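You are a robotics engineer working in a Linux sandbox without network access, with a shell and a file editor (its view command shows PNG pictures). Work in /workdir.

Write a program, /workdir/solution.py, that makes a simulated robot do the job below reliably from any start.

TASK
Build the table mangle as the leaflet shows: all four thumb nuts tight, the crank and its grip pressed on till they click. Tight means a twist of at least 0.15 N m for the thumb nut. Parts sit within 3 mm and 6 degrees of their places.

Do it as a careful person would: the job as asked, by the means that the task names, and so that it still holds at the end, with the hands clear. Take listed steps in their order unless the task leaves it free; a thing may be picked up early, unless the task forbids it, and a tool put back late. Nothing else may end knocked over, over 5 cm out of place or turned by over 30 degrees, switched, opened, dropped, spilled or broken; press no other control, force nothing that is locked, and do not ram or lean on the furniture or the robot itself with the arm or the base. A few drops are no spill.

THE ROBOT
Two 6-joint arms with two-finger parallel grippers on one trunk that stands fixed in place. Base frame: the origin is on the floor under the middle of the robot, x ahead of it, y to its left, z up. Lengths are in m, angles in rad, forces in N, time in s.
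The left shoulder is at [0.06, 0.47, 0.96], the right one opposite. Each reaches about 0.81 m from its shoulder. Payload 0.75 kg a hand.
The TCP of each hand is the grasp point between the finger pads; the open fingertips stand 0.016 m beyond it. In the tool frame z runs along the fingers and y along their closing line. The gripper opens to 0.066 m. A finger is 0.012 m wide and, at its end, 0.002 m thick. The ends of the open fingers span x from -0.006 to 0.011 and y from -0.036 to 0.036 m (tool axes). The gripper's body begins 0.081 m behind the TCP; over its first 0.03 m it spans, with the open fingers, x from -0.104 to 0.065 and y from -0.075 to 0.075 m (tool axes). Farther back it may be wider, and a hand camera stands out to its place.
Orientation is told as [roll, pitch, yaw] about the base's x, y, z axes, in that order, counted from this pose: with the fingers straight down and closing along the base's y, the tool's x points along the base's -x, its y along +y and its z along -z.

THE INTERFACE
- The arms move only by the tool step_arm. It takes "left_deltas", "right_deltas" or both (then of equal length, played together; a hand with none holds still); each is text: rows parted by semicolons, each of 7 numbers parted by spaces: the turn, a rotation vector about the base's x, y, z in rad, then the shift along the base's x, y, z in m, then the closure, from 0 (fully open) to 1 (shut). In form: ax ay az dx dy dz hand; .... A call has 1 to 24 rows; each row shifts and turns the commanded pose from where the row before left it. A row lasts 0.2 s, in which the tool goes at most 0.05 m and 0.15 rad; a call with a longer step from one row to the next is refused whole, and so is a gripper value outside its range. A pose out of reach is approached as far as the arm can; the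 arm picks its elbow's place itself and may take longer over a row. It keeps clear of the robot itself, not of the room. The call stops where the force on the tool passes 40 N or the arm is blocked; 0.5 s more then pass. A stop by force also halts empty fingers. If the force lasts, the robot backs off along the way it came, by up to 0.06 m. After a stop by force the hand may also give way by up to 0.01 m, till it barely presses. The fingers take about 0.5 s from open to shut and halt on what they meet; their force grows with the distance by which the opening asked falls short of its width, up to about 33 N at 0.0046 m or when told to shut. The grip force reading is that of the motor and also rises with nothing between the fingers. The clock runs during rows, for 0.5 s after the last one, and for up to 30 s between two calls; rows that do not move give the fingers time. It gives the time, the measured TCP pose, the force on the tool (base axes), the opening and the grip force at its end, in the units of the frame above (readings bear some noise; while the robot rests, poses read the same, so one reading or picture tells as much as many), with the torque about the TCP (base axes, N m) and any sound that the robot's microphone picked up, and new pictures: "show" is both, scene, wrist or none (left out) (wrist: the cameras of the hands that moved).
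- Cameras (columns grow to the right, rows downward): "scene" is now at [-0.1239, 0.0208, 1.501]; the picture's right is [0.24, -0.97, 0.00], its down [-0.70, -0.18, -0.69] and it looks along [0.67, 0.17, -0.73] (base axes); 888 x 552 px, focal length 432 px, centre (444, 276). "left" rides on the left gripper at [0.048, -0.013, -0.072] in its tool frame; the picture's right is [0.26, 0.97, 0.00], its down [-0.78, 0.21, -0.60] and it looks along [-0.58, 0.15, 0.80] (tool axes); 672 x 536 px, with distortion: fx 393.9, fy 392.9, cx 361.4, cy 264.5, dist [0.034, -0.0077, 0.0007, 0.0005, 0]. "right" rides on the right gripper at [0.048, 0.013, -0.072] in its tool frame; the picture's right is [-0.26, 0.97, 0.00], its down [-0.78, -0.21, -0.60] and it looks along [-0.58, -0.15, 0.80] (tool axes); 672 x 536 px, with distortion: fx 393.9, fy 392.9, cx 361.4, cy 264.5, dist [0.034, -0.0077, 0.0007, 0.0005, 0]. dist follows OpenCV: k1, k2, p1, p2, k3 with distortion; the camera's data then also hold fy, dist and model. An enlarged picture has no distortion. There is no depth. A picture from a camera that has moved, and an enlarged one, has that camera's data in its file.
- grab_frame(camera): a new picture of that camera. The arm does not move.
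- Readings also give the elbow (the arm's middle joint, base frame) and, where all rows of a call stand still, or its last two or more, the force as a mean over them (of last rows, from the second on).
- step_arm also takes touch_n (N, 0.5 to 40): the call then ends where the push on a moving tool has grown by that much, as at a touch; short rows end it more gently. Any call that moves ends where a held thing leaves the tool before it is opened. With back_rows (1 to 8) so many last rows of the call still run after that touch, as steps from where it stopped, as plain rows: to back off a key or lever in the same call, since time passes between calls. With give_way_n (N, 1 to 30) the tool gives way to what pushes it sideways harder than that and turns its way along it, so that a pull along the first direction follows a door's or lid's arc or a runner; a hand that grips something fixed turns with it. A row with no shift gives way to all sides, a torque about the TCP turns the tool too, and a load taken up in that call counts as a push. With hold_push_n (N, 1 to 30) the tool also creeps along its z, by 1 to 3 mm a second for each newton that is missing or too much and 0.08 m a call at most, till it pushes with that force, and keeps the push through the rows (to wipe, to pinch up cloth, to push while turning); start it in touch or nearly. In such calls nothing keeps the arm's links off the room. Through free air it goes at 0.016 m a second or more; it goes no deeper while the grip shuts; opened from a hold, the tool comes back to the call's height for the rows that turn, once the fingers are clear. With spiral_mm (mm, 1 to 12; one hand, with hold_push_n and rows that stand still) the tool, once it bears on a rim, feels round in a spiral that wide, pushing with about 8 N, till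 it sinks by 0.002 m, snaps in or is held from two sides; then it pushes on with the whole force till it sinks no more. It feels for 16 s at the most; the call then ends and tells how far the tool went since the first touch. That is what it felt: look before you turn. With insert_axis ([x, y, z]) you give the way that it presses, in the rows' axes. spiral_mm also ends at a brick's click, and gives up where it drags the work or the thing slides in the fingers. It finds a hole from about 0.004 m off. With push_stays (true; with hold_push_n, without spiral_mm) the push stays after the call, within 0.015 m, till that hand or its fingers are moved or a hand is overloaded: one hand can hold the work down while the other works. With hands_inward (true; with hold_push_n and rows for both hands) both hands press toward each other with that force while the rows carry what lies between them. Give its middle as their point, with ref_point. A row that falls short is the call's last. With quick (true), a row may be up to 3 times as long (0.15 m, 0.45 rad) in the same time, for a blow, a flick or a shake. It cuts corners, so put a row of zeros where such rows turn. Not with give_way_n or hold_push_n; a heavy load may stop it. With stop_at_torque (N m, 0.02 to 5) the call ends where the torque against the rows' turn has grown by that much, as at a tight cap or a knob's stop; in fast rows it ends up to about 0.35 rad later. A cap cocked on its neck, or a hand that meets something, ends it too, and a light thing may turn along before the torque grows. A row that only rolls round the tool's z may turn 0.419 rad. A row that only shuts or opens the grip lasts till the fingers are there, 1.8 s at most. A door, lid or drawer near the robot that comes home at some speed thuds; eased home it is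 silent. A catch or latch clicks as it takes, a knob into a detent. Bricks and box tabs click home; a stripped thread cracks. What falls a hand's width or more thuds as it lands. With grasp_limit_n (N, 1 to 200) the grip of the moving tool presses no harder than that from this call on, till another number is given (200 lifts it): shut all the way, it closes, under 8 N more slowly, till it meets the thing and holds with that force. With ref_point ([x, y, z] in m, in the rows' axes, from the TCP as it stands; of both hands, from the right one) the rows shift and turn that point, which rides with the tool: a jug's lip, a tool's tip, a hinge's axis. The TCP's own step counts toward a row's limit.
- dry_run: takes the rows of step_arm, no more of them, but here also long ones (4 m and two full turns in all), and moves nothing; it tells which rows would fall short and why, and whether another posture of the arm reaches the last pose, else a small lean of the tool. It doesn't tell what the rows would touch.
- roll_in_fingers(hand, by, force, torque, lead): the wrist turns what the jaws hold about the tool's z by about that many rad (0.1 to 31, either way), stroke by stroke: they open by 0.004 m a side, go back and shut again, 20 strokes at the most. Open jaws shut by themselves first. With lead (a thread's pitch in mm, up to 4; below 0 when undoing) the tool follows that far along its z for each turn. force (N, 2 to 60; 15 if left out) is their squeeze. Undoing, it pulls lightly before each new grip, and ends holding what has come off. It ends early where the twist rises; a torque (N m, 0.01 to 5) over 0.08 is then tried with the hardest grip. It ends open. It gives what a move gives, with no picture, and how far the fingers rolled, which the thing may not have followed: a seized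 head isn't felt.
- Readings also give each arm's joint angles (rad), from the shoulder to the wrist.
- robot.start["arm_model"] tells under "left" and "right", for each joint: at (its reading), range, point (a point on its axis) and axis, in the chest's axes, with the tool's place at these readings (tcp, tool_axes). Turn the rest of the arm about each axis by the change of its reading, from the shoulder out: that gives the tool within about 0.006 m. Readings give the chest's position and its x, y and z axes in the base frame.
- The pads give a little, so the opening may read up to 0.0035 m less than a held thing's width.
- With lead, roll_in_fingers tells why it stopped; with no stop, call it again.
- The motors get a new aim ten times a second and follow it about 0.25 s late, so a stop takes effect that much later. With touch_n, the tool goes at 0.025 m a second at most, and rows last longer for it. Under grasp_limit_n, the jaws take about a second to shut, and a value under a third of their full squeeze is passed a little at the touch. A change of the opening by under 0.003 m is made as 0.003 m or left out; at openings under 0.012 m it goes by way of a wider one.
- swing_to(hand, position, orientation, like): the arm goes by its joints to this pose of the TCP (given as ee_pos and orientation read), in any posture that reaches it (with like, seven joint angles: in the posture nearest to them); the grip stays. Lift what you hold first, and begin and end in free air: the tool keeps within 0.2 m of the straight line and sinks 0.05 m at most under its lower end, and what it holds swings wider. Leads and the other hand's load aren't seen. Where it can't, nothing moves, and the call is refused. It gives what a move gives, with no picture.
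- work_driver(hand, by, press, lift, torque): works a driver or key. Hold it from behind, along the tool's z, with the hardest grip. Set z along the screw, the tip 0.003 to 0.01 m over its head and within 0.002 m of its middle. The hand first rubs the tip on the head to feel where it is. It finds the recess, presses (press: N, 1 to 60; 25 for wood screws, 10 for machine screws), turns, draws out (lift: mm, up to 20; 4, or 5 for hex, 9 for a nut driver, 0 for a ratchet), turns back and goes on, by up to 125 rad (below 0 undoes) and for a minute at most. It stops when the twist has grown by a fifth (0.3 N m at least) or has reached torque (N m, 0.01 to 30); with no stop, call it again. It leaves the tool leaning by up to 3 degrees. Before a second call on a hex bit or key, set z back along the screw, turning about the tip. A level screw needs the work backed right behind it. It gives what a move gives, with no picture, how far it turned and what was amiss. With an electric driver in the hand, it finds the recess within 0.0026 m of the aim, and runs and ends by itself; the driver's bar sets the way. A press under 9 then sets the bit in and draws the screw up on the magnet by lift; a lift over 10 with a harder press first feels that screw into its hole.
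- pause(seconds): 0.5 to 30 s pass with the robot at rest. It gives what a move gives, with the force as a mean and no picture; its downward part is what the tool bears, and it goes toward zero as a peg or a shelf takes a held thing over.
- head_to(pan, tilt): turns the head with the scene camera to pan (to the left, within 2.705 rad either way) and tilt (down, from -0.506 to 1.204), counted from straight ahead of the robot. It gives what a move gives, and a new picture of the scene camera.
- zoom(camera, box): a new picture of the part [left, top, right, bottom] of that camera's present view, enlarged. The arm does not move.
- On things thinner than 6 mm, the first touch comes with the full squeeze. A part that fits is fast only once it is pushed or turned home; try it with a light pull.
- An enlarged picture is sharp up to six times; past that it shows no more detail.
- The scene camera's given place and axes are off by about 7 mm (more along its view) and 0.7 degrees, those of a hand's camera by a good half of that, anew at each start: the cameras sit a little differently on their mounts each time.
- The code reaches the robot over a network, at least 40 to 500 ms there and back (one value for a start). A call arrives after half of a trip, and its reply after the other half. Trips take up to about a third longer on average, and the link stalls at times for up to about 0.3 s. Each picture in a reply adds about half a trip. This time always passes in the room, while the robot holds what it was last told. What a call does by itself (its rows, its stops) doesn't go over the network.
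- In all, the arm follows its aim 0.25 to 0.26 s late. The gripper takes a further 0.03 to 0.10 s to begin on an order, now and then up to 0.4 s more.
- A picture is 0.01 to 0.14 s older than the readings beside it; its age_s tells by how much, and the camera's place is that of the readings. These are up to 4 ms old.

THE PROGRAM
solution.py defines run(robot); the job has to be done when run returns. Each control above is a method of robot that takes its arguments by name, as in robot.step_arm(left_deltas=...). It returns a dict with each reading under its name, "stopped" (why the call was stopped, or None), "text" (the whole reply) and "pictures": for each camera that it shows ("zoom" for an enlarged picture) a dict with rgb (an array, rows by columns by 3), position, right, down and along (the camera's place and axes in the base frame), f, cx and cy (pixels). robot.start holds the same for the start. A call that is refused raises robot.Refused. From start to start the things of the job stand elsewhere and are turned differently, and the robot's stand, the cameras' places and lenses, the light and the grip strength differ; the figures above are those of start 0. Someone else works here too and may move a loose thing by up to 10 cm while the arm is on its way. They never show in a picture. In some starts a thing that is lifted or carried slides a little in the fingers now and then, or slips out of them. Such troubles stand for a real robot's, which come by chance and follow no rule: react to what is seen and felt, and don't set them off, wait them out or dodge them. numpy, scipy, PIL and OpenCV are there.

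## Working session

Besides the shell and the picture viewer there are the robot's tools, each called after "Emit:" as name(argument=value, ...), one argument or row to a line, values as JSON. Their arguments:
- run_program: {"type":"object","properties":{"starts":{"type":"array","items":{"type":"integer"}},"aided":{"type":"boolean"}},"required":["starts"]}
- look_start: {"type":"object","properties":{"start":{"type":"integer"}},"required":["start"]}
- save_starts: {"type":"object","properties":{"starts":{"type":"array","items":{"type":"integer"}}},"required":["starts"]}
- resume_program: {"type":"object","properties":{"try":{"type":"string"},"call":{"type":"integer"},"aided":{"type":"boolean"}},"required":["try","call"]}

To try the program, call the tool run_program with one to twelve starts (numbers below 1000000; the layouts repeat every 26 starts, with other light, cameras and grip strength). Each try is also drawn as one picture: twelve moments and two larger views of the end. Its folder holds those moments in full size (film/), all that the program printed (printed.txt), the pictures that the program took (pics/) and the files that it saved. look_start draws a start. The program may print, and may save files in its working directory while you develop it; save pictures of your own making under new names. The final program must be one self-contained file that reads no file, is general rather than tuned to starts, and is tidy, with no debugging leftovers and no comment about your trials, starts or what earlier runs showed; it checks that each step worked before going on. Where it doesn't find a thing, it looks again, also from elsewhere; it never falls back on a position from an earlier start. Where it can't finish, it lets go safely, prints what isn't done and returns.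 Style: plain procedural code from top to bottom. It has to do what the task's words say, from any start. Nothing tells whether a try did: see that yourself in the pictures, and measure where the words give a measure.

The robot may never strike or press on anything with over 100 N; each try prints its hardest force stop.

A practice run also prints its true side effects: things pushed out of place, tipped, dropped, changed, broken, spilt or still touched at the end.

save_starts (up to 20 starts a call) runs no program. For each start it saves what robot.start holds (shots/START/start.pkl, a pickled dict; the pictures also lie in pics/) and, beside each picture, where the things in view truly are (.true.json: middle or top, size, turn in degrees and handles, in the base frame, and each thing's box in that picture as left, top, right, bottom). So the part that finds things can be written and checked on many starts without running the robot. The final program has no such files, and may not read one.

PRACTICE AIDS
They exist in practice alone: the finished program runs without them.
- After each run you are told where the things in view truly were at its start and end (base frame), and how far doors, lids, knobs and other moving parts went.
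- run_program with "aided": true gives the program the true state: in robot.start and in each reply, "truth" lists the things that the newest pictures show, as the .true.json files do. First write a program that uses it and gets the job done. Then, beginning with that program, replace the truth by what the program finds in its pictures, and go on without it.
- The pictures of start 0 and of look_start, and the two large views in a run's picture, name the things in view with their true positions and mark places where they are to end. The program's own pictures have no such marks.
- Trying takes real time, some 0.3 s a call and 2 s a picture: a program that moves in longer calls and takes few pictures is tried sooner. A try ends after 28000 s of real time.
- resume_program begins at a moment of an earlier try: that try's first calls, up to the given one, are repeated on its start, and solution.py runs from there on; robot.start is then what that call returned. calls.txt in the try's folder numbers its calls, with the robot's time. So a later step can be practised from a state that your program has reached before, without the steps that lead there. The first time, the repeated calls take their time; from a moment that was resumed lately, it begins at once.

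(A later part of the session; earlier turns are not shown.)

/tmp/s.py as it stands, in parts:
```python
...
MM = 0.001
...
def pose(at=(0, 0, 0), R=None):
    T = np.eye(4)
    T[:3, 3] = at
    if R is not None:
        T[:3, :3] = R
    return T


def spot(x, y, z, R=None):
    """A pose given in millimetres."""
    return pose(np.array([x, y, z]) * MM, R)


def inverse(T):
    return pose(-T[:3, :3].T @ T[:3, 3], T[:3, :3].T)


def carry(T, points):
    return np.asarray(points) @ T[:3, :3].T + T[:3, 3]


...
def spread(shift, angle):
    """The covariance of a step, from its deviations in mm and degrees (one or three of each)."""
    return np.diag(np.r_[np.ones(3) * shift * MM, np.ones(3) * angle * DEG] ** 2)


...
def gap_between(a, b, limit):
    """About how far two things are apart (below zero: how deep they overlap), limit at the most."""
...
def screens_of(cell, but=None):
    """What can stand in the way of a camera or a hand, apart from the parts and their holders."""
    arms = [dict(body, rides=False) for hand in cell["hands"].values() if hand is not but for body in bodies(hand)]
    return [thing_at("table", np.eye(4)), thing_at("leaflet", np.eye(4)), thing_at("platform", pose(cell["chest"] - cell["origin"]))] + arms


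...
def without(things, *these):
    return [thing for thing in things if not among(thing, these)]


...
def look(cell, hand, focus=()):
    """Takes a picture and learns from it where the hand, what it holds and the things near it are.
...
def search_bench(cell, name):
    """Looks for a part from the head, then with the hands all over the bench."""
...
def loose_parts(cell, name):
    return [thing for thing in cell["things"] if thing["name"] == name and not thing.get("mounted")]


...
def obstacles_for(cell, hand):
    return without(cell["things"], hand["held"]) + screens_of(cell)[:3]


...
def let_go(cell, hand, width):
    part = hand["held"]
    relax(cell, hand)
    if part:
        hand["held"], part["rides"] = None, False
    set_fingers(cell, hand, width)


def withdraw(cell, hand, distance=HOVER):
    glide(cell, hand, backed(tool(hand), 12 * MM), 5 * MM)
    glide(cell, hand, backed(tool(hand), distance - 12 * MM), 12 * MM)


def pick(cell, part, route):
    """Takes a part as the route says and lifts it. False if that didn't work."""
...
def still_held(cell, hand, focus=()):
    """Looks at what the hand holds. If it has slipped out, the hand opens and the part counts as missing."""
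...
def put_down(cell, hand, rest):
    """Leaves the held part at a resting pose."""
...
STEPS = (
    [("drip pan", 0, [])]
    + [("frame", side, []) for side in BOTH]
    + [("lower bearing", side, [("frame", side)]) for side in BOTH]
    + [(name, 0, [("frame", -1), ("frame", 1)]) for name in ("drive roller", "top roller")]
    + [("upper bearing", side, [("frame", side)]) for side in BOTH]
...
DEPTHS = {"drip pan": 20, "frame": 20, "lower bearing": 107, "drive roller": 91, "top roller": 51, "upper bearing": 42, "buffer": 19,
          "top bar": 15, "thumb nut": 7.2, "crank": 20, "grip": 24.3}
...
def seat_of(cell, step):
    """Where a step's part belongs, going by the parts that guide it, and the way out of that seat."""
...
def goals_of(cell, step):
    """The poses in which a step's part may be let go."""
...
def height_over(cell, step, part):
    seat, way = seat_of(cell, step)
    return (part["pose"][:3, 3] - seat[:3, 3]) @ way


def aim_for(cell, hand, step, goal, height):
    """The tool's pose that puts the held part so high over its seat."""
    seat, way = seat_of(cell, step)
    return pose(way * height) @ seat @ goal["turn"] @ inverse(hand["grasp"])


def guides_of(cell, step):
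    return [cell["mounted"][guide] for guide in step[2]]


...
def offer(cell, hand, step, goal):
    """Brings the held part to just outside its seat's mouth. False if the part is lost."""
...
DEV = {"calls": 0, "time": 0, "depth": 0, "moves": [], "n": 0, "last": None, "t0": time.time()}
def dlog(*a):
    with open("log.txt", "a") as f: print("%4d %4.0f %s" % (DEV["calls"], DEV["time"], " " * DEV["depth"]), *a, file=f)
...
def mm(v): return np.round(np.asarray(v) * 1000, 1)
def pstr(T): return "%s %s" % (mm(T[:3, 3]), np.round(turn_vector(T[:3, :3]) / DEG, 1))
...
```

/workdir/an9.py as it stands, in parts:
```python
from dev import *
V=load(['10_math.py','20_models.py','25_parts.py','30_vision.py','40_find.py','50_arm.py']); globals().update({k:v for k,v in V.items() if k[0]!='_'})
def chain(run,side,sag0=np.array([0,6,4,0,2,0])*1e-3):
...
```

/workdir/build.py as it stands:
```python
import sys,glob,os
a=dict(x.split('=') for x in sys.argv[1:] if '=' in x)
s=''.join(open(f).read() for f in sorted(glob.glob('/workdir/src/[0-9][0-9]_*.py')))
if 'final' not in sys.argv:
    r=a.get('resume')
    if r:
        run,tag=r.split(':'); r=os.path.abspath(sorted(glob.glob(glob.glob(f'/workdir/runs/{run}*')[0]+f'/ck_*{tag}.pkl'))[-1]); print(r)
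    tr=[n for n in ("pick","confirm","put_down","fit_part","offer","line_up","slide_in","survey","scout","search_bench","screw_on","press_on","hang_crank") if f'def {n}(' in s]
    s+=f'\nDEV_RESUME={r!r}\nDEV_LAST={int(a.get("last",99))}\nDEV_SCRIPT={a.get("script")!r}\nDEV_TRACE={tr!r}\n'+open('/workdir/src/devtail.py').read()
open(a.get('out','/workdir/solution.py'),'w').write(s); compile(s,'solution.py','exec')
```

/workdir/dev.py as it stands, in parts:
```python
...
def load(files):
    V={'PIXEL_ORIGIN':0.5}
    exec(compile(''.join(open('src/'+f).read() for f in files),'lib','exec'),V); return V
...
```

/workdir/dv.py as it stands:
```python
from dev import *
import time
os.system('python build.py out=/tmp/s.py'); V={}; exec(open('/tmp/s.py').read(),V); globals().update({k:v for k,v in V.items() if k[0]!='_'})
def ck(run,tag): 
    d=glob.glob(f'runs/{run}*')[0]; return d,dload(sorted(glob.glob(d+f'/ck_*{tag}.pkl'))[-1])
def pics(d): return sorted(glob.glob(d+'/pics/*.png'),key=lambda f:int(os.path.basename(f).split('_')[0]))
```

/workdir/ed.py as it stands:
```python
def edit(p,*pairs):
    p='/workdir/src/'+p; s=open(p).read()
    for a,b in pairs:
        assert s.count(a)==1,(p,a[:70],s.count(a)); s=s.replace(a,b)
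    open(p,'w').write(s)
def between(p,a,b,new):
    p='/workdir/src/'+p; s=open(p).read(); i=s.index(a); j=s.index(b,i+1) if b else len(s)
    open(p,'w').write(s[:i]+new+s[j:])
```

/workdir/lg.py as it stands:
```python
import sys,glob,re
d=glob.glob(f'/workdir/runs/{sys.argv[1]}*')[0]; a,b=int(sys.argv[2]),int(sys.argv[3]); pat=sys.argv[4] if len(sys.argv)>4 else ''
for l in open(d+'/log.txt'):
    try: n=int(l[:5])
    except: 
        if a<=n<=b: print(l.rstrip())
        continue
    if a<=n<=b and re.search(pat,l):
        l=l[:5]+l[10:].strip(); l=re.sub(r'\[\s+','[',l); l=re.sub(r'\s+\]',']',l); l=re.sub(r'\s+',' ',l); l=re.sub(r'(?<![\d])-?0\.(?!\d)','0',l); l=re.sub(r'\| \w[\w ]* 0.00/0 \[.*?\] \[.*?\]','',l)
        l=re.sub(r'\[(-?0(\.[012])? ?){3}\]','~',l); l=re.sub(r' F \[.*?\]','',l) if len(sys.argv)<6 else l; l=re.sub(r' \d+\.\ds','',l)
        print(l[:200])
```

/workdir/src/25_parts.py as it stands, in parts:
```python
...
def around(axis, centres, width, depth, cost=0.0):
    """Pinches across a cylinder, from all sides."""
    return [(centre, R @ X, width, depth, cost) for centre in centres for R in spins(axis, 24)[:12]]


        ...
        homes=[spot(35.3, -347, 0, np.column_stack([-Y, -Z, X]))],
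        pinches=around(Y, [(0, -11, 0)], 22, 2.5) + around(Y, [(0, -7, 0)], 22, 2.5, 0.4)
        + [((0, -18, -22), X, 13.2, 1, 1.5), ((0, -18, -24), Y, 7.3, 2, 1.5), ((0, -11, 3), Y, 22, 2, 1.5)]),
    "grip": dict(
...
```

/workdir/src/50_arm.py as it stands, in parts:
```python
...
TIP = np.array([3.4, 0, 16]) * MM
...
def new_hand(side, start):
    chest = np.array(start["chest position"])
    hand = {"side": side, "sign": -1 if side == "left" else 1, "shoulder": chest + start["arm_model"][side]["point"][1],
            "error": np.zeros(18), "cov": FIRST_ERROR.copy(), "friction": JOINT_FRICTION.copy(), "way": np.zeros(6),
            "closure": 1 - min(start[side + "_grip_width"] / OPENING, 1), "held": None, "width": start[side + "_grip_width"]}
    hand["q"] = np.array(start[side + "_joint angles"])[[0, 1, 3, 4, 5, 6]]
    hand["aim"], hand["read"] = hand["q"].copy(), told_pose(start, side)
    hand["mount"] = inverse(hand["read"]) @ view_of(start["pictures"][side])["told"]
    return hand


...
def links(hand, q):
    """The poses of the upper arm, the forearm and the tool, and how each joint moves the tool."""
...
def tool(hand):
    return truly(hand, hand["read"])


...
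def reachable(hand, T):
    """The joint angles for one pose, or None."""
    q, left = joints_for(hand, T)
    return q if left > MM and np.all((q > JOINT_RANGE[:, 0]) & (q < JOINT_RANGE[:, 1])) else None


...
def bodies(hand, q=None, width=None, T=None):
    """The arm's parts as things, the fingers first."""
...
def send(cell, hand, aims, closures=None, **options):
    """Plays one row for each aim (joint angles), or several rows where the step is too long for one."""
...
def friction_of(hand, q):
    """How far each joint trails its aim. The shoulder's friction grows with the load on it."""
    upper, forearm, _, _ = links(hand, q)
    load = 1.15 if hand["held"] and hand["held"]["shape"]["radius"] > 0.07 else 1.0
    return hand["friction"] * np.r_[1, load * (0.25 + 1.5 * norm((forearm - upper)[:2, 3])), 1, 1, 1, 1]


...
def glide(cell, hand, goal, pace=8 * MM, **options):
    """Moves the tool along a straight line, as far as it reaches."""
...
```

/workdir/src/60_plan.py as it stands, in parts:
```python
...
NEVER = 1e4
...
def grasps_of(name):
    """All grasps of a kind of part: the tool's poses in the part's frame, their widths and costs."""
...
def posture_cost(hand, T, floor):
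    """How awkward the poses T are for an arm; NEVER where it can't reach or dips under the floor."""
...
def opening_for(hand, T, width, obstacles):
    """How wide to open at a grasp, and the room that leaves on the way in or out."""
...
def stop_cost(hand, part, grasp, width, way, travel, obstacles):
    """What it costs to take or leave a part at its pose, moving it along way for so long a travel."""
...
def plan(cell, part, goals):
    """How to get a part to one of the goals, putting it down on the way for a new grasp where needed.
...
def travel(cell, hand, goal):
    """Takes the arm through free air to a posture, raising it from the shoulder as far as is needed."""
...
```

```bash
cd /workdir; python lg.py 021 900 2000 "REP|height|watch|spin|STOP|TEXT|END|Err|plan|BAR" F | tail -75
```

```text
 909 plan top bar [-80.5 180.5 0.2] [0.3 0.1 89.9] left cost 0.2 n1 w16 z@pick [2. 0 -10.] z@stop [0 -2. -10.] goal
 932 plan top bar [-81. 181.2 43.4] [0.3 -0.3 90.4] left cost 0.1 n1 w16 z@pick [2. 0 -10.] z@stop [0 -2. -10.] goal
 970 BAR True
 970 plan thumb nut [-199. -192.7 -0.1] [-0.2 -0.2 5.5] left cost 0.4 n1 w22 z@pick [-1. -5. -9.] z@stop [4. -3. -9.] goal
 970 plan thumb nut [-208.7 -329. 0.3] [-0.1 0.1 0.3] left cost 0.7 n1 w22 z@pick [0 -6. -8.] z@stop [6. -3. -8.] goal
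 970 plan thumb nut [-166.7 -240.9 0] [0 -0.1 1.4] left cost 0.4 n1 w22 z@pick [0 -5. -9.] z@stop [4. -3. -9.] goal
 970 plan thumb nut [-104.8 -231.7 0.3] [-0.3 -0.1 -0.5] left cost 0.4 n1 w22 z@pick [1. -5. -9.] z@stop [4. -3. -9.] goal
 989 plan thumb nut [-103. -230.6 45.7] [-0.1 -0.1 -1.5] left cost 0.2 n1 w22 z@pick [1. -5. -9.] z@stop [4. -4. -9.] goal
1013 REP down [20.9 -92.9 198.4] aim-q [-2. -3. 10. 9. -7. -9.] W [-2.3 2.8 -2.] [19. 29. -2.] tw 0.02 w 20.2 33.0
1014 height 5.9 [0.5 -0.6 5.9] [0.1 -0.4 30.1] q [710.1 606.8 1146. 51.3 811.4 5.9]
1015 REP first [26.4 -91.6 201.4] aim-q [0 -3. 14. 1. 1. -7.] W [3.4 -0.7 1.6] [10. 50. -20.] tw 0.11 w 20.2 32.9
1019 watch 6.5 in tool [4.3 0.2 16.1]
1037 watch 5.8 in tool [1.6 0.2 15.5]
1045 watch 5.4 in tool [1.5 0.2 16.8]
1057 watch 4.8 in tool [3.3 0.3 16.3]
1065 watch 4.5 in tool [3.6 0.4 17.2]
1076 watch 4.1 in tool [1.7 0.7 15.3]
1086 watch 3.7 in tool [2.2 -0.2 16.4]
1097 watch 3.6 in tool [-0.5 0 13.6]
1109 watch 3.0 in tool [2.4 0 15.5]
1118 watch 2.9 in tool [3.6 0 15.6]
1127 spin False swing 0.3 tilt 31.264440125265676
1128 watch 2.5 in tool [3. -0.7 15.8]
1129 REP shut 1.5 [21. -92.8 192.7] aim-q [-1. 1. 0 6. 4. -7.] W [-3.7 3.1 -0.4] [-14. -32. 1.] tw -0.06 w 21.2 9.5
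1130 REP orbit [22.5 -92. 193.8] aim-q [0 0 2. 3. 1. -7.] W [4.6 -3.5 3.7] [18. 43. -10.] tw 0.04 w 21.2 9.7
1131 REP orbit [24.1 -91.7 194.5] aim-q [-1. -1. 3. 6. 0 -8.] W [8.4 -6.2 3.4] [12. 43. -10.] tw 0.09 w 21.2 9.8
1132 REP orbit [25.3 -91.9 195.1] aim-q [-1. -1. 4. 2. -1. -4.] W [-4.2 2.4 -0.6] [-8. -1. 7.] tw 0.07 w 21.2 9.4
1133 REP orbit [26.2 -93.2 195.8] aim-q [-2. -2. 4. 0 1. -6.] W [15.2 -11. 6.3] [21. 27. -16.] tw -0.01 w 21.2 10.0
1137 watch 2.5 in tool [0.1 -2.1 12.5]
1139 REP shut 3 [20.6 -93. 193.4] aim-q [0 0 4. 5. -5. -3.] W [-6.5 5.7 0.2] [-3. 8. -5.] tw 0.00 w 20.9 16.0
1140 REP orbit [21.8 -91.6 194.2] aim-q [0 -2. 6. 6. -7. -6.] W [-8.1 7.2 0] [-23. -2. 3.] tw 0.09 w 20.9 16.3
1141 REP orbit [23.2 -91.2 195.] aim-q [0 -3. 9. 3. -8. -3.] W [-13.3 10.4 -2.8] [-14. -17. 10.] tw 0.04 w 20.9 16.2
1142 REP orbit [24.5 -91.5 195.7] aim-q [-1. -4. 9. 4. -6. -4.] W [-2.1 2.3 0.2] [-1. -5. 6.] tw 0.03 w 20.9 15.9
1143 REP orbit [25.6 -92.3 196.2] aim-q [-2. -5. 11. 5. -6. -8.] W [-12.6 8.4 -2.4] [-16. -29. 18.] tw 0.02 w 20.9 16.1
1147 watch 2.6 in tool [3.6 -0.6 14.7]
1149 REP shut 20 [20.8 -93.4 194.5] aim-q [-2. 0 1. 5. -3. 0] W [0.4 1.2 0.6] [-22. -15. 0] tw 0.03 w 20.5 33.1
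1150 REP orbit [22.1 -92.7 195.3] aim-q [0 -3. 8. 2. -7. 3.] W [2.3 0.4 0.1] [-18. 0 4.] tw 0.10 w 20.5 33.4
1151 REP orbit [23.5 -92.3 196.1] aim-q [0 -5. 12. 5. -10. -1.] W [11.1 -8.2 3.7] [37. 36. -8.] tw 0.00 w 20.5 32.6
1152 REP orbit [24.1 -91.4 196.6] aim-q [-1. 3. -3. 5. 0 -6.] W [-9.7 6.3 -2.2] [-30. -22. 16.] tw 0.09 w 20.5 33.0
1153 REP orbit [25.1 -91.6 197.2] aim-q [-2. 0 1. 5. 1. -8.] W [3.9 -1.7 0.5] [-4. 3. 9.] tw 0.10 w 20.5 33.1
1157 watch 2.5 in tool [2.3 2.1 13.2]
1160 REP shut [21.4 -93.8 193.6] aim-q [0 -1. 4. 1. 0 0] W [5.2 -5. 1.5] [25. 34. -4.] tw -0.00 w 20.9 32.8
1161 REP j0 20 [20.2 -95.1 193.6] aim-q [15. 0 3. 12. 2. -7.] W [5.1 1.1 0.8] [-23. -16. 7.] tw 0.09 w 20.9 33.2
1162 REP j0 50 [17.9 -99.7 194.4] aim-q [35. -1. 3. 18. 11. 4.] W [19.3 -6. 4.9] [31. 23. 7.] tw 0.02 w 20.5 32.5
1163 REP j0 -20 [22.3 -92.8 193.7] aim-q [-16. 1. -1. -5. 7. -8.] W [-4.7 -1.2 -0.5] [-52. -3. -2.] tw 0.18 w 20.5 32.8
1164 REP j0 -50 [26.1 -88. 193.7] aim-q [-33. 1. 0 -19. 5. -10.] W [-10.7 -2.8 0.2] [-44. 5. -6.] tw 0.14 w 20.9 33.0
1165 REP j0 0 [21.7 -92.8 193.6] aim-q [1. 1. 0 4. 4. -4.] W [-1.5 1.7 -0.5] [-19. -3. 4.] tw 0.10 w 20.9 33.2
1166 REP j3 40 [22. -92.9 194.1] aim-q [9. 1. 0 9. 5. 8.] W [4.6 -2.1 -0.4] [39. -5. 2.] tw -0.15 w 20.5 32.5
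1167 REP j3 -40 [21.3 -92.7 193.9] aim-q [-5. 1. 2. -11. -1. -14.] W [-5.3 3.5 0] [-64. 19. 2.] tw 0.35 w 20.5 33.3
1168 REP j3 0 [21.7 -92.7 194.1] aim-q [0 0 3. 8. -1. -3.] W [6.8 -5.6 1.4] [39. 19. -2.] tw -0.10 w 20.5 32.5
1169 REP j4 20 [21.6 -92.4 194.1] aim-q [0 1. 1. 8. 20. -5.] W [12.8 -10.7 1.7] [-33. -31. 1.] tw 0.02 w 20.5 33.0
1170 REP j4 -20 [22. -93.6 194.2] aim-q [1. 0 2. 1. -14. -1.] W [-0.4 0.6 -1.5] [27. 55. -5.] tw 0.06 w 20.5 32.5
1171 REP j4 0 [21.9 -93.3 194.1] aim-q [0 1. 1. 5. 5. -7.] W [-0.4 -0.1 -3.1] [-41. -16. 2.] tw 0.12 w 20.5 33.1
1172 REP j2 10 [21.7 -92.1 194.4] aim-q [3. 2. 11. -1. 0 -2.] W [-3.5 3.1 -0.2] [-33. -28. 4.] tw 0.06 w 20.5 33.0
1173 REP j2 -10 [21. -92.4 194.7] aim-q [2. 2. -7. -2. -5. 1.] W [-5.7 5.5 -2.5] [7. 33. 2.] tw 0.11 w 20.5 32.7
1174 REP j2 0 [20.6 -92.5 194.8] aim-q [1. 1. 6. 0 -11. 2.] W [-16.8 14.8 -5.8] [-21. -37. 1.] tw -0.05 w 20.2 32.7
1175 REP j1 15 [21.2 -92.7 194.5] aim-q [1. 16. 6. 3. -6. -2.] W [-6.6 5.7 1.6] [14. 53. -3.] tw 0.12 w 20.2 33.0
1176 REP j1 -15 [20.6 -92.6 194.8] aim-q [0 -14. 8. 3. -12. -6.] W [-8. 7.8 -8.7] [-44. -20. 4.] tw 0.13 w 20.2 33.5
1177 REP j1 0 [21.1 -92.8 194.6] aim-q [2. 1. 5. -3. -6. 2.] W [-6. 5.8 -5.] [-32. -20. 2.] tw 0.07 w 20.2 32.8
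1178 REP j5 20 [21.2 -92.3 194.7] aim-q [1. 1. 5. 4. -8. 1.] W [1.4 -1.3 -2.7] [-2. 8. 2.] tw 0.05 w 20.2 33.2
1179 REP j5 -20 [20.8 -92.7 194.6] aim-q [1. 0 7. -3. -10. -9.] W [-12.9 10.9 -6.7] [-30. -10. 7.] tw 0.14 w 20.2 32.9
1180 REP j5 0 [20.9 -92.5 194.5] aim-q [0 1. 6. 3. -8. -6.] W [-8.7 9.6 -6.] [-32. -7. -3.] tw 0.07 w 20.2 32.9
1183 watch 2.6 in tool [5.9 0.3 18.3]
1185 END real 1207 cpu 19
```

```bash
cd /workdir && cat > an12.py <<'E'
import pickle,numpy as np,sys
np.set_printoptions(precision=2,suppress=True,linewidth=200)
R=pickle.load(open('runs/021_start4/rec.pkl','rb'))
R=[r for r in R if r['tag'][0]=='j' or r['tag']=='shut']
D=np.array([r['aim']-r['q'] for r in R])*1000; T=np.array([-r['J'].T@r['w'] for r in R])
for r,d,t in zip(R,D,T): print(r['tag'].ljust(7),np.round(d),t)
for j in range(6):
    A=np.c_[D[:,j],np.ones(len(D))]; c=np.linalg.lstsq(A,T[:,j],rcond=None)[0]; print(j,c[0]*1000,np.std(A@c-T[:,j]))
E
python an12.py; sed -n '1015,1046p' runs/021_start4/calls.txt | awk '{printf "%s:%s:%s ",$1,$2,substr($4,1,1)}'; python lg.py 021 1019 1046
```

```text
shut    [-0. -1.  4.  1.  0. -0.] [-0.23  0.62  1.8  -0.09  0.95  0.  ]
j0 20   [15. -0.  3. 12.  2. -7.] [ 2.71  0.82  1.29  0.52  0.89 -0.09]
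j0 50   [35. -1.  3. 18. 11.  4.] [ 5.4   2.93  5.71  1.24  3.25 -0.02]
j0 -20  [-16.   1.  -1.  -5.   7.  -8.] [-2.53  0.01 -0.46 -0.93 -0.18 -0.18]
j0 -50  [-33.   1.  -0. -19.   5. -10.] [-5.76  0.28 -1.1  -1.64 -0.88 -0.14]
j0 0    [ 1.  1. -0.  4.  4. -4.] [ 0.22 -0.2  -0.56 -0.08 -0.28 -0.1 ]
j3 40   [9. 1. 0. 9. 5. 8.] [ 0.94 -0.4   0.71  0.51  0.57  0.15]
j3 -40  [ -5.   1.   2. -11.  -1. -14.] [-0.53  0.19 -1.13 -0.72 -0.78 -0.35]
j3 0    [-0.  0.  3.  8. -1. -3.] [0.17 0.59 2.14 0.19 1.23 0.1 ]
j4 20   [ 0.  1.  1.  8. 20. -5.] [ 0.28  1.74  4.87 -0.02  3.43 -0.02]
j4 -20  [  1.   0.   2.   1. -14.  -1.] [ 0.07 -1.54 -1.35 -0.11 -0.87 -0.06]
j4 0    [ 0.  1.  1.  5.  5. -7.] [-0.19 -1.55 -0.92 -0.24  0.01 -0.12]
j2 10   [ 3.  2. 11. -1.  0. -2.] [ 0.05  0.24 -0.7  -0.06 -0.38 -0.06]
j2 -10  [ 2.  2. -7. -2. -5.  1.] [ 0.24 -1.96 -3.07 -0.08 -1.89 -0.11]
j2 0    [  1.   1.   6.   0. -11.   2.] [-0.01 -3.49 -6.92  0.15 -3.98  0.05]
j1 15   [ 1. 16.  6.  3. -6. -2.] [-0.09  0.4  -1.79 -0.24 -1.78 -0.12]
j1 -15  [  0. -14.   8.   3. -12.  -6.] [ 0.38 -5.14 -5.55 -0.06 -2.37 -0.13]
j1 0    [ 2.  1.  5. -3. -6.  2.] [ 0.26 -2.87 -3.52 -0.01 -1.58 -0.07]
j5 20   [ 1.  1.  5.  4. -8.  1.] [-0.01 -1.71 -0.71 -0.07 -0.02 -0.05]
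j5 -20  [  1.   0.   7.  -3. -10.  -9.] [-0.16 -4.14 -6.2  -0.15 -3.29 -0.14]
j5 0    [ 0.  1.  6.  3. -8. -6.] [ 0.87 -3.66 -5.03  0.07 -2.54 -0.07]
0 160.513387334187 0.3170827365329726
1 173.36395020349988 1.8475719578308831
2 -253.07632491380093 3.072259742233042
3 64.88388651657472 0.2245400431673764
4 180.21369868588155 1.082735699950475
5 15.203736932530497 0.06334609086202862
1015:1311.8:s 1016:1312.6:s 1017:1313.8:s 1018:1316.4:s 1019:1316.5:g 1020:1318.3:s 1021:1319.6:s 1022:1321.0:s 1023:1326.2:s 1024:1331.7:s 1025:1333.1:s 1026:1334.5:s 1027:1335.8:s 1028:1340.4:s 1029:1345.4:s 1030:1350.8:s 1031:1356.1:s 1032:1357.5:s 1033:1358.8:s 1034:1360.2:s 1035:1361.7:s 1036:1367.0:s 1037:1367.1:g 1038:1372.0:s 1039:1377.0:s 1040:1382.3:s 1041:1386.5:s 1042:1391.7:s 1043:1397.2:s 1044:1401.5:s 1045:1401.6:g 1046:1406.7:s 1019 look l [-0.2 -0.4 -0.8] [0.2 -0.4 0.2] | thumb nut 0.67/125 [-0.1 -0.1 -2.5] [0.3 -0.3 0]
1019 watch 6.5 in tool [4.3 0.2 16.1]
1022 settle [-0.8 1.2 -0.8 0 0.1 0] -> 0.2 in 3
1023 settle [-0.5 -0.8 -0.7 -0.1 0.1 0] -> 1.2 in 0
1027 settle [-0.5 -0.6 -1.4 -0.1 0.1 0] -> 0.8 in 3
1028 settle [-0.4 -0.6 -0.4 -0.1 0.1 0.1] -> 0.8 in 0
1029 settle [0.2 -0.8 0.3 -0.1 0.1 0.1] -> 0.9 in 0
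1030 settle [0.5 -1.1 -0.2 -0.1 0 0.1] -> 1.2 in 0
1035 settle [0.6 -0.4 -1.7 -0.1 0.1 0.1] -> 0.8 in 4
1037 look l [-0.1 0 -0.3] ~ | thumb nut 0.70/124 [0.4 -0.1 1.] ~
1037 watch 5.8 in tool [1.6 0.2 15.5]
1037 settle [0.5 -0.3 0.8 0 0.1 0] -> 1.0 in 0
1038 settle [0.2 0.6 -0.3 0 0.1 0] -> 0.7 in 0
1039 settle [1. -0.1 0.7 0 0.1 0] -> 1.2 in 0
1040 settle [0.7 -0.2 -0.1 0 0.1 0] -> 0.7 in 0
1041 settle [0.3 0 -0.2 0 0.1 0] -> 0.4 in 0
1042 settle [0.7 -0.5 -0.1 0 0.1 0] -> 0.9 in 0
1043 settle [1.2 0.1 -0.2 0 0.1 0] -> 1.2 in 0
1045 look l [0.4 0 -0.4] ~ | thumb nut 0.71/123 [0.3 -0.2 1.3] [-0.3 0.1 -0.1]
1045 watch 5.4 in tool [1.5 0.2 16.8]
1045 settle [1.1 -0.8 -0.1 0 0 0] -> 1.4 in 0
```

```bash
cd /workdir && for d in runs/007_* runs/008_*; do echo $d $(ls -l --time-style=+%T -tr $d $d/pics | awk '{print $6}' | grep : | sort | sed -n '1p;$p' | tr '\n' ' '); done; nproc; free -m | head -2
```

```text
runs/007_start0 00:00:00 22:05:24
runs/007_start10 00:00:00 22:05:34
runs/007_start11 00:00:00 22:06:36
runs/007_start12 00:00:00 22:06:38
runs/007_start2 00:00:00 22:06:11
runs/007_start3 00:00:00 22:05:33
runs/007_start4 00:00:00 22:06:08
runs/007_start5 00:00:00 22:06:32
runs/007_start6 00:00:00 22:06:36
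runs/007_start7 00:00:00 22:05:24
runs/007_start8 00:00:00 22:06:06
runs/007_start9 00:00:00 22:06:06
runs/008_start13 00:00:00 22:08:44
runs/008_start14 00:00:00 22:09:58
runs/008_start15 00:00:00 22:08:54
runs/008_start16 00:00:00 22:09:57
runs/008_start17 00:00:00 22:09:27
runs/008_start18 00:00:00 22:09:31
runs/008_start19 00:00:00 22:09:27
runs/008_start20 00:00:00 22:08:58
runs/008_start21 00:00:00 22:09:28
runs/008_start22 00:00:00 22:09:58
runs/008_start23 00:00:00 22:08:58
runs/008_start25 00:00:00 22:10:04
2
               total        used        free      shared  buff/cache   available
Mem:            3984         310        3707          13         181        3674
```

```bash
cd /workdir && cat > x3.py <<'E'
REC=[]
STIFF=np.array([160,200,200,65,125,15.])
def rep(tag, hand):
    REC.append(dict(tag=tag,q=hand["q"].copy(),aim=hand["aim"].copy(),w=hand["wrench"].copy(),J=links(hand,hand["q"])[3],side=hand["side"])); pickle.dump(REC,open("rec.pkl","wb"))
    dlog("REP",tag, mm(tool(hand)[:3,3]), "aim-q", np.round((hand["aim"]-hand["q"])*1000), "W", np.round(hand["wrench"][:3],1), "w", mm(hand["width"]), [ (k,v) for k,v in DEV["last"].items() if not k.startswith(("left","right","chest","head","time","text","pict","stopped"))])
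def fetch(step):
    for _ in range(10):
        holder = next((h for h in cell["hands"].values() if h["held"]), None)
        if not loose_parts(cell, step[0]): search_bench(cell, step[0])
        parts = [holder["held"]] if holder else loose_parts(cell, step[0])
        routes = [(route, part) for part in parts for route in [plan(cell, part, goals_of(cell, step))] if route]
        route, part = min(routes, key=lambda o: o[0]["cost"])
        if not holder: pick(cell, part, route)
        elif "turn" not in route["stop"]: put_down(cell, holder, route["stop"]["pose"])
        else: break
    hand, goal = holder, route["stop"]
    guides = guides_of(cell, step)
    travel(cell, hand, reachable(hand, aim_for(cell, hand, step, goal, (DEPTHS[step[0]] + 25) * MM))); still_held(cell, hand, guides)
    offer(cell, hand, step, goal)
    def state():
        still_held(cell, hand, guides); dlog("height", mm(height_over(cell, step, part)), pstr(inverse(seat_of(cell, step)[0]) @ part["pose"]), "base", pstr(base["pose"]), "guide", pstr(guides[0]["pose"]))
    state()
    for h in (DEPTHS[step[0]] - 7, 6, 0):
        glide(cell, hand, aim_for(cell, hand, step, goal, h * MM), 2.5 * MM, contact=True); rep("in %s" % h, hand); state()
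    way = -seat_of(cell, step)[1]
    for F in (3, 6, 9, 12, 15, 18, 22, 26):
        if "click" in DEV.get("heard", ""): break
        J = links(hand, hand["q"])[3]; arm = part["pose"][:3, 3] - tool(hand)[:3, 3]
        tq = J.T @ np.r_[way * F, np.cross(arm, way * F)]
        q = hand["q"] + tq / STIFF + np.sign(tq) * friction_of(hand, hand["q"]) * 0.7
        r = send(cell, hand, [(hand["aim"] + q) / 2, q, q, q]); rep("push %s" % F, hand); DEV["heard"] = r["text"]
        for t in cell["things"]:
            if t.get("mounted") or t["name"] == "base": t["cov"] = spread((1.5, 2.5, 0.3), 0.6)
        state()
        if base["pose"][1, 3] - y0 > 8 * MM: break
    DEV["heard"] = ""
    let_go(cell, hand, opening_for(hand, tool(hand), hand["pinch"], obstacles_for(cell, hand))[0]); part["cov"] = spread(1.5, 5)
    withdraw(cell, hand); look(cell, hand, [part]); dlog("height", pstr(inverse(seat_of(cell, step)[0]) @ part["pose"]))
    part["mounted"] = True; cell["mounted"][step[:2]] = part; part["cov"] = spread(0.5, 2)
base = cell["things"][2]; y0 = 0
fetch(STEPS[16]); y0 = base["pose"][1, 3]
fetch(STEPS[17])
E
python build.py resume=016_start4:s11 script=x3.py
```

```text
/workdir/runs/016_start4/ck_0909_s11.pkl
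```

Emit:
resume_program(
  try="016_start4",
  call=909,
)

```text
start 4: the program ran to its end; ended at 1182 s after 0 calls; force stops 0; side effects: none; picture: runs/022_start4/film.png
truly, at the start (base frame, m): drip pan middle [0.518, -0.075, 0.76], turned -90.0 degrees; side frame middle [0.513, 0.405, 0.829], turned -90.0 degrees; lower bearing middle [0.44, 0.431, 0.761], turned 107.0 degrees; upper bearing middle [0.343, 0.422, 0.766], turned 57.0 degrees; rubber buffer middle [0.426, -0.014, 0.759], turned 106.0 degrees; side frame middle [0.513, 0.48, 0.829], turned -90.0 degrees; lower bearing middle [0.285, 0.455, 0.761], turned -3.0 degrees; upper bearing middle [0.401, 0.495, 0.766], turned -171.0 degrees; rubber buffer middle [0.37, -0.204, 0.759], turned 8.0 degrees; drive roller middle [0.317, 0.14, 0.774], turned 0.0 degrees; top roller middle [0.387, 0.15, 0.774], turned 0.0 degrees; top bar middle [0.428, 0.33, 0.763], turned 0.0 degrees; thumb nut middle [0.404, -0.082, 0.757], turned -139.0 degrees; thumb nut middle [0.342, -0.091, 0.757], turned 160.0 degrees; thumb nut middle [0.31, -0.043, 0.757], turned 135.0 degrees; thumb nut middle [0.3, -0.179, 0.757], turned -92.0 degrees
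truly, at the end (base frame, m): drip pan middle [0.51, 0.146, 0.776], turned -90.0 degrees; side frame middle [0.509, 0.244, 0.845], turned -90.0 degrees; lower bearing middle [0.509, 0.053, 0.813], turned -90.0 degrees; upper bearing middle [0.508, 0.243, 0.883], turned 90.0 degrees; rubber buffer middle [0.51, 0.053, 0.901], turned 90.0 degrees; side frame middle [0.51, 0.054, 0.845], turned -90.0 degrees; lower bearing middle [0.509, 0.243, 0.813], turned 90.0 degrees; upper bearing middle [0.51, 0.053, 0.883], turned -90.0 degrees; rubber buffer middle [0.509, 0.244, 0.902], turned -90.0 degrees; drive roller middle [0.51, 0.139, 0.826], turned 0.0 degrees; top roller middle [0.509, 0.148, 0.866], turned 0.0 degrees; top bar middle [0.428, 0.33, 0.763], turned 0.0 degrees; thumb nut middle [0.404, -0.082, 0.757], turned -139.0 degrees; thumb nut middle [0.342, -0.091, 0.757], turned 160.0 degrees; thumb nut middle [0.31, -0.043, 0.757], turned 135.0 degrees; thumb nut middle [0.3, -0.179, 0.757], turned -92.0 degrees
CRASH ValueError('min() iterable argument is empty')
```

```bash
cd /workdir; python lg.py 022 900 2000 "REP|height|STOP|TEXT|END|Err|plan|= False|fingers 0" F | tail -75
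```

```text
 909 plan crank [-20.8 -306.2 11.4] [-11.5 -84.3 -11.3] None
  File "solution.py", line 2037, in run
    if DEV_SCRIPT: return exec(open("/workdir/" + DEV_SCRIPT).read(), dict(globals(), cell=cell, robot=robot))
                          ~~~~^^^^^^^^^^^^^^^^^^^^^^^^^^^^^^^^^^^^^^^^^^^^^^^^^^^^^^^^^^^^^^^^^^^^^^^^^^^^^^^^
  File "<string>", line 41, in <module>
  File "<string>", line 12, in fetch
ValueError: min() iterable argument is empty

 909 END real 8 cpu 9
```

```bash
cd /workdir && python - <<'E'
from ed import *
edit('25_parts.py',("""        pinches=around(Y, [(0, -11, 0)], 22, 2.5) + around(Y, [(0, -7, 0)], 22, 2.5, 0.4)
        + [((0, -18, -22), X, 13.2, 1, 1.5), ((0, -18, -24), Y, 7.3, 2, 1.5), ((0, -11, 3), Y, 22, 2, 1.5)]),""",
"""        pinches=around(Y, [(0, -11, 0)], 22, 2.5) + around(Y, [(0, -7, 0)], 22, 2.5, 0.4)
        + [((0, -18, z), X, 13.2, 2, 1) for z in (-19, -30)] + [((0, -18, z), Y, 7.3, 3, 1) for z in (-21, -30)] + [((0, -11, 0), Y, 22, -6, 1)]),"""))
E
cat > w9.py <<'E'
from dv import *
d,c=ck('016_start4','s11'); cell=c['cell']
LAY=[(.15,0),(0,0),(0,.05),(0,.1),(.05,0),(.05,.05),(.05,.15),(.05,.1),(0,-.05),(.1,0),(0,.15),(.1,.1),(.05,-.05),(.15,-.05)]
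bar=[t for t in cell['things'] if t['name']=='top bar'][0]; bar['pose']=spot(0,0,159.2)
for t,(a,b) in zip(loose_parts(cell,'thumb nut'),[(1,1),(1,-1),(-1,1),(-1,-1)]): t['pose']=spot(24*a,95*b,167)
crank=loose_parts(cell,'crank')[0]
name=sys.argv[1]; step=STEPS[16 if name=='crank' else 17]
if name=='grip':
    crank['pose']=spot(0,-113,76); cell['mounted'][('crank',0)]=crank; part=loose_parts(cell,'grip')[0]
else: part=crank
seat,way=seat_of(cell,step); seat=pose(way*float(sys.argv[2])*MM)@seat
grasps,widths,own=grasps_of(name)
for dx,dy in LAY:
    O=np.array([0.4576+dx,0.15+dy,0.75]); cell['origin']=O
    out=''
    for side,hand in cell['hands'].items():
        hand['shoulder']=np.array([0.06,0.47*-hand['sign'],0.96])-O; hand['error'][:]=0
        obst=[t for t in without(cell['things'],part) if t['name']!='grip']+screens_of(cell)[:3]
        cost=np.maximum(posture_cost(hand,seat@grasps,0),posture_cost(hand,pose(way*0.03)@seat@grasps,0))+own
        ok=[]
        for g in np.argsort(cost):
            if cost[g]>100 or len(ok)>=2: break
            k=stop_cost(hand,dict(part,pose=seat),grasps[g],widths[g],way,0.03,obst)
            if k<100 and all(widths[g]!=widths[o] or abs(grasps[g][1,1]-grasps[o][1,1])>.5 and abs(abs(grasps[g][1,1])-abs(grasps[o][1,1]))>.5 for o,_ in ok): ok.append((g,cost[g]+k))
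        out+=' | '+side[0]+' '+'; '.join('%.1f w%.0f y%s z%s'%(k,widths[g]*1000,np.round(grasps[g][:3,1]*10).astype(int),np.round(grasps[g][:3,2]*10).astype(int)) for g,k in ok)
    print((dx,dy),out.replace('  ',' '))
E
time python w9.py crank 0
```

```text
(0.15, 0)  | l | r 3.9 w22 y[-5 0 -9] z[ 8 3 -5]
(0, 0)  | l | r 1.1 w22 y[-10  0 -3] z[ 2 3 -9]; 1.4 w13 y[10 0 0] z[ 0 6 -8]
(0, 0.05)  | l 2.2 w22 y[7 0 7] z[ 7 3 -7] | r 1.0 w22 y[-9 0 -5] z[ 5 3 -8]; 1.5 w13 y[10 0 0] z[ 0 6 -8]
(0, 0.1)  | l 2.1 w22 y[9 0 5] z[ 4 5 -8] | r 0.7 w22 y[10 0 3] z[ 2 8 -6]; 2.0 w13 y[10 0 0] z[ 0 9 -5]
(0.05, 0)  | l | r 0.3 w22 y[-10  0 -3] z[ 2 5 -8]; 1.6 w13 y[10 0 0] z[ 0 8 -6]
(0.05, 0.05)  | l 2.6 w22 y[5 0 9] z[ 8 3 -5] | r 0.5 w22 y[-9 0 -5] z[ 4 5 -7]; 2.2 w13 y[10 0 0] z[ 0 9 -5]
(0.05, 0.15)  | l 1.7 w22 y[9 0 5] z[ 4 5 -8] | r 
(0.05, 0.1)  | l 2.2 w22 y[7 0 7] z[ 7 3 -7] | r 1.4 w22 y[9 0 5] z[ 3 9 -4]
(0, -0.05)  | l | r 1.7 w22 y[-10  0  0] z[ 0 3 -9]; 1.4 w13 y[10 0 0] z[ 0 6 -8]
(0.1, 0)  | l | r 0.5 w22 y[-9 0 -5] z[ 4 5 -7]
(0, 0.15)  | l 2.3 w22 y[10 0 3] z[ 2 5 -8] | r 2.2 w22 y[9 0 5] z[ 3 9 -4]
(0.1, 0.1)  | l 2.5 w22 y[7 0 7] z[ 7 3 -7] | r 
(0.05, -0.05)  | l | r 1.1 w22 y[-10  0 -3] z[ 2 3 -9]; 1.4 w13 y[10 0 0] z[ 0 6 -8]
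(0.15, -0.05)  | l | r 0.6 w22 y[9 0 5] z[ 4 6 -7]
real	0m23.231s
user	0m23.245s
sys	0m0.059s
```

```bash
cd /workdir && python - <<'E'
s=open('w9.py').read()
s=s.replace("grasps,widths,own=grasps_of(name)","grasps,widths,own=grasps_of(name)\nif len(sys.argv)>3: own=np.where(eval(sys.argv[3]),own,NEVER)")
open('w9.py','w').write(s)
E
python w9.py crank 0 "widths<0.01"; python w9.py crank 8 "(widths>0.02)&(abs(grasps[:,1,1])>.9)"
```

```text
(0.15, 0)  | l | r 
(0, 0)  | l | r 
(0, 0.05)  | l | r 
(0, 0.1)  | l | r 
(0.05, 0)  | l | r 
(0.05, 0.05)  | l | r 
(0.05, 0.15)  | l | r 
(0.05, 0.1)  | l | r 
(0, -0.05)  | l | r 
(0.1, 0)  | l | r 
(0, 0.15)  | l | r 
(0.1, 0.1)  | l | r 
(0.05, -0.05)  | l | r 
(0.15, -0.05)  | l | r 
(0.15, 0)  | l | r 
(0, 0)  | l | r 
(0, 0.05)  | l | r 
(0, 0.1)  | l | r 
(0.05, 0)  | l | r 
(0.05, 0.05)  | l | r 
(0.05, 0.15)  | l | r 
(0.05, 0.1)  | l | r 
(0, -0.05)  | l | r 
(0.1, 0)  | l | r 
(0, 0.15)  | l | r 
(0.1, 0.1)  | l | r 
(0.05, -0.05)  | l | r 
(0.15, -0.05)  | l | r 
```

```bash
cd /workdir && cat > w10.py <<'E'
from dv import *
d,c=ck('016_start4','s11'); cell=c['cell']
bar=[t for t in cell['things'] if t['name']=='top bar'][0]; bar['pose']=spot(0,0,159.2)
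part=loose_parts(cell,'crank')[0]; step=STEPS[16]
seat,way=seat_of(cell,step)
grasps,widths,own=grasps_of('crank')
obst=[t for t in without(cell['things'],part) if t['name'] not in('grip','thumb nut')]+screens_of(cell)[:3]
for g in range(len(grasps)):
    G=grasps[g]
    if abs(G[1,1])>.9 and G[0,2]>.6 and G[2,2]<.1:
        T=seat@G; hand=cell['hands']['right']
        pc=[float(posture_cost(h,T,0)) for h in cell['hands'].values()]
        q=reachable(hand,T); s=''
        if q is not None:
            for b in bodies(hand,q,widths[g]+6.5*MM,T)[:5]:
                gs=[(gap_between(b,o,5*MM),o['name']) for o in obst+[dict(part,pose=seat)]]; m=min(gs)
                if m[0]<4*MM: s+=' %s-%s %.1f'%(b['name'][:6],m[1][:7],m[0]*1000)
        print('w%.0f'%(widths[g]*1000),mm(carry(G,TIP)),'z',np.round(G[:3,2]*10),'x',np.round(G[:3,0]*10),np.round(pc,1),s)
E
python w10.py
```

```text
w7 [  3. -18. -21.] z [10.  0.  0.] x [  0.   0. -10.] [10000. 10000.] 
w7 [  3.  -18.  -21.5] z [10.  0. -2.] x [ -2.   0. -10.] [    1.5 10000. ] 
w7 [  2.8 -18.  -22. ] z [ 9.  0. -3.] x [-3.  0. -9.] [1.2 1.2]  left f-frame -2.9 right -crank 3.1
w7 [  2.6 -18.  -22.5] z [ 9.  0. -5.] x [-5.  0. -9.] [0.9 0.9]  left f-frame -5.1 right -crank 3.0
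w7 [  2.3 -18.  -22.9] z [ 8.  0. -6.] x [-6.  0. -8.] [0.6 0.7]  left f-frame -12.6 right -crank 3.3 palm-frame -0.8
w7 [  1.9 -18.  -23.3] z [ 6.  0. -8.] x [-8.  0. -6.] [0.4 1.4]  left f-frame -13.6 right -crank 3.1 palm-frame -10.7
w7 [  1.9 -18.  -23.3] z [ 6.  0. -8.] x [8. 0. 6.] [0.4 1.4]  left f-crank 3.1 right -frame -13.6 palm-frame -9.2
w7 [  2.3 -18.  -22.9] z [ 8.  0. -6.] x [6. 0. 8.] [0.6 0.7]  left f-crank 3.1 right -frame -8.9 palm-frame 0.8
w7 [  2.6 -18.  -22.5] z [ 9.  0. -5.] x [5. 0. 9.] [0.8 0.8]  left f-crank 3.0 right -frame -3.4 palm-holders -4.1
w7 [  2.8 -18.  -22. ] z [ 9.  0. -3.] x [3. 0. 9.] [10000. 10000.]  left f-crank 3.1 right -frame -2.1 palm-board -4.9
w7 [  3.  -18.  -21.5] z [10.  0. -2.] x [ 2.  0. 10.] [10000. 10000.] 
w7 [  3. -18. -21.] z [10.  0. -0.] x [ 0.  0. 10.] [10000. 10000.] 
w7 [  3. -18. -30.] z [10.  0.  0.] x [  0.   0. -10.] [10000. 10000.] 
w7 [  3.  -18.  -30.5] z [10.  0. -2.] x [ -2.   0. -10.] [10000. 10000.] 
w7 [  2.8 -18.  -31. ] z [ 9.  0. -3.] x [-3.  0. -9.] [1.2 1.2]  left f-frame -3.0 right -crank 3.1
w7 [  2.6 -18.  -31.5] z [ 9.  0. -5.] x [-5.  0. -9.] [0.9 0.9]  left f-frame -5.0 right -crank 3.1
w7 [  2.3 -18.  -31.9] z [ 8.  0. -6.] x [-6.  0. -8.] [0.6 0.7]  left f-frame -12.6 right -crank 3.0 palm-frame -0.7
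w7 [  1.9 -18.  -32.3] z [ 6.  0. -8.] x [-8.  0. -6.] [0.4 1.4]  left f-frame -13.6 right -crank 3.1 palm-frame -10.4
w7 [  1.9 -18.  -32.3] z [ 6.  0. -8.] x [8. 0. 6.] [0.4 1.4]  left f-crank 3.1 right -frame -13.6 palm-frame -8.9
w7 [  2.3 -18.  -31.9] z [ 8.  0. -6.] x [6. 0. 8.] [0.6 0.7]  left f-crank 3.0 right -frame -8.9 palm-frame 1.1
w7 [  2.6 -18.  -31.5] z [ 9.  0. -5.] x [5. 0. 9.] [0.8 0.8]  left f-crank 3.1 right -frame -3.4 palm-holders -4.1
w7 [  2.8 -18.  -31. ] z [ 9.  0. -3.] x [3. 0. 9.] [10000. 10000.]  left f-crank 3.1 right -frame -1.9 palm-table -5.9
w7 [  3.  -18.  -30.5] z [10.  0. -2.] x [ 2.  0. 10.] [10000. 10000.] 
w7 [  3. -18. -30.] z [10.  0. -0.] x [ 0.  0. 10.] [10000. 10000.] 
w22 [ -6. -11.  -0.] z [10.  0.  0.] x [  0.   0. -10.] [    2. 10000.] 
w22 [ -5.9 -11.    1. ] z [10.  0. -2.] x [ -2.   0. -10.] [1.5 1.5]  left f-frame -7.6 right -crank 3.4
w22 [ -5.6 -11.    2.1] z [ 9.  0. -3.] x [-3.  0. -9.] [1.2 1.1]  left f-frame -7.8 right -crank 3.4
w22 [ -5.2 -11.    3. ] z [ 9.  0. -5.] x [-5.  0. -9.] [0.9 0.8]  left f-frame -7.8 right -crank 3.4
w22 [ -4.6 -11.    3.9] z [ 8.  0. -6.] x [-6.  0. -8.] [0.6 0.8]  left f-frame -7.2 right -crank 3.4
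w22 [ -3.9 -11.    4.6] z [ 6.  0. -8.] x [-8.  0. -6.] [0.4 1.8]  left f-frame -12.0 right -crank 3.4 palm-top bar -5.2
w22 [ -3.9 -11.    4.6] z [ 6.  0. -8.] x [8. 0. 6.] [0.4 1.8]  left f-crank 3.4 right -frame -11.1 palm-top bar -5.2
w22 [ -4.6 -11.    3.9] z [ 8.  0. -6.] x [6. 0. 8.] [0.6 0.8]  left f-crank 3.4 right -frame -7.9
w22 [ -5.2 -11.    3. ] z [ 9.  0. -5.] x [5. 0. 9.] [0.8 0.8]  left f-crank 3.4 right -frame -7.9
w22 [ -5.6 -11.    2.1] z [ 9.  0. -3.] x [3. 0. 9.] [1. 1.]  left f-crank 3.4 right -frame -7.9 palm-holders -5.2
w22 [ -5.9 -11.    1. ] z [10.  0. -2.] x [ 2.  0. 10.] [10000. 10000.]  left f-crank 3.4 right -frame -7.2 palm-holders -11.2
w22 [ -6. -11.   0.] z [10.  0. -0.] x [ 0.  0. 10.] [10000. 10000.] 
```

```bash
cd /workdir && python w9.py grip 0; python w9.py crank 9 "widths<0.01"
```

```text
(0.15, 0)  | l | r 0.9 w22 y[9 0 5] z[ 4 6 -7]
(0, 0)  | l 1.0 w22 y[7 0 7] z[ 7 0 -7] | r 0.2 w22 y[-10  0  0] z[ 0 5 -9]
(0, 0.05)  | l 0.9 w22 y[7 0 7] z[ 7 0 -7] | r 0.3 w22 y[-10  0 -3] z[ 2 5 -8]
(0, 0.1)  | l 0.9 w22 y[9 0 5] z[ 5 2 -9] | r 0.6 w22 y[-7 0 -7] z[ 7 3 -7]
(0.05, 0)  | l | r 0.3 w22 y[-10  0 -3] z[ 2 5 -8]
(0.05, 0.05)  | l 0.9 w22 y[7 0 7] z[ 7 0 -7] | r 0.5 w22 y[-10  0 -3] z[ 2 6 -7]
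(0.05, 0.15)  | l 0.9 w22 y[9 0 5] z[ 5 2 -9] | r 
(0.05, 0.1)  | l 1.0 w22 y[9 0 5] z[ 5 2 -9] | r 1.4 w22 y[9 0 5] z[ 4 5 -8]
(0, -0.05)  | l | r 0.2 w22 y[10 0 0] z[ 0 3 -9]
(0.1, 0)  | l | r 0.4 w22 y[10 0 3] z[ 2 6 -7]
(0, 0.15)  | l 0.1 w22 y[10 0 3] z[ 2 3 -9] | r 1.8 w22 y[-7 0 -7] z[ 6 5 -6]
(0.1, 0.1)  | l 0.9 w22 y[7 0 7] z[ 7 0 -7] | r 
(0.05, -0.05)  | l | r 0.2 w22 y[10 0 0] z[ 0 3 -9]
(0.15, -0.05)  | l | r 0.5 w22 y[9 0 5] z[ 5 3 -8]
(0.15, 0)  | l | r 
(0, 0)  | l 2.5 w7 y[ 0 10 0] z[ 9 0 -3] | r 2.5 w7 y[ 0 10 0] z[ 9 0 -3]
(0, 0.05)  | l 2.5 w7 y[ 0 10 0] z[ 9 0 -3] | r 
(0, 0.1)  | l 2.8 w7 y[ 0 10 0] z[ 9 0 -3] | r 
(0.05, 0)  | l 2.5 w7 y[ 0 10 0] z[ 9 0 -3] | r 2.5 w7 y[ 0 10 0] z[ 9 0 -3]
(0.05, 0.05)  | l 2.5 w7 y[ 0 10 0] z[ 9 0 -3] | r 
(0.05, 0.15)  | l 3.1 w7 y[ 0 10 0] z[ 9 0 -3] | r 
(0.05, 0.1)  | l 2.7 w7 y[ 0 10 0] z[ 9 0 -3] | r 
(0, -0.05)  | l | r 2.6 w7 y[ 0 10 0] z[ 9 0 -3]
(0.1, 0)  | l | r 
(0, 0.15)  | l 3.4 w7 y[ 0 10 0] z[ 9 0 -3] | r 
(0.1, 0.1)  | l 2.6 w7 y[ 0 10 0] z[ 9 0 -3] | r 
(0.05, -0.05)  | l | r 2.5 w7 y[ 0 10 0] z[ 9 0 -3]
(0.15, -0.05)  | l | r 2.5 w7 y[ 0 10 0] z[ 9 0 -3]
```

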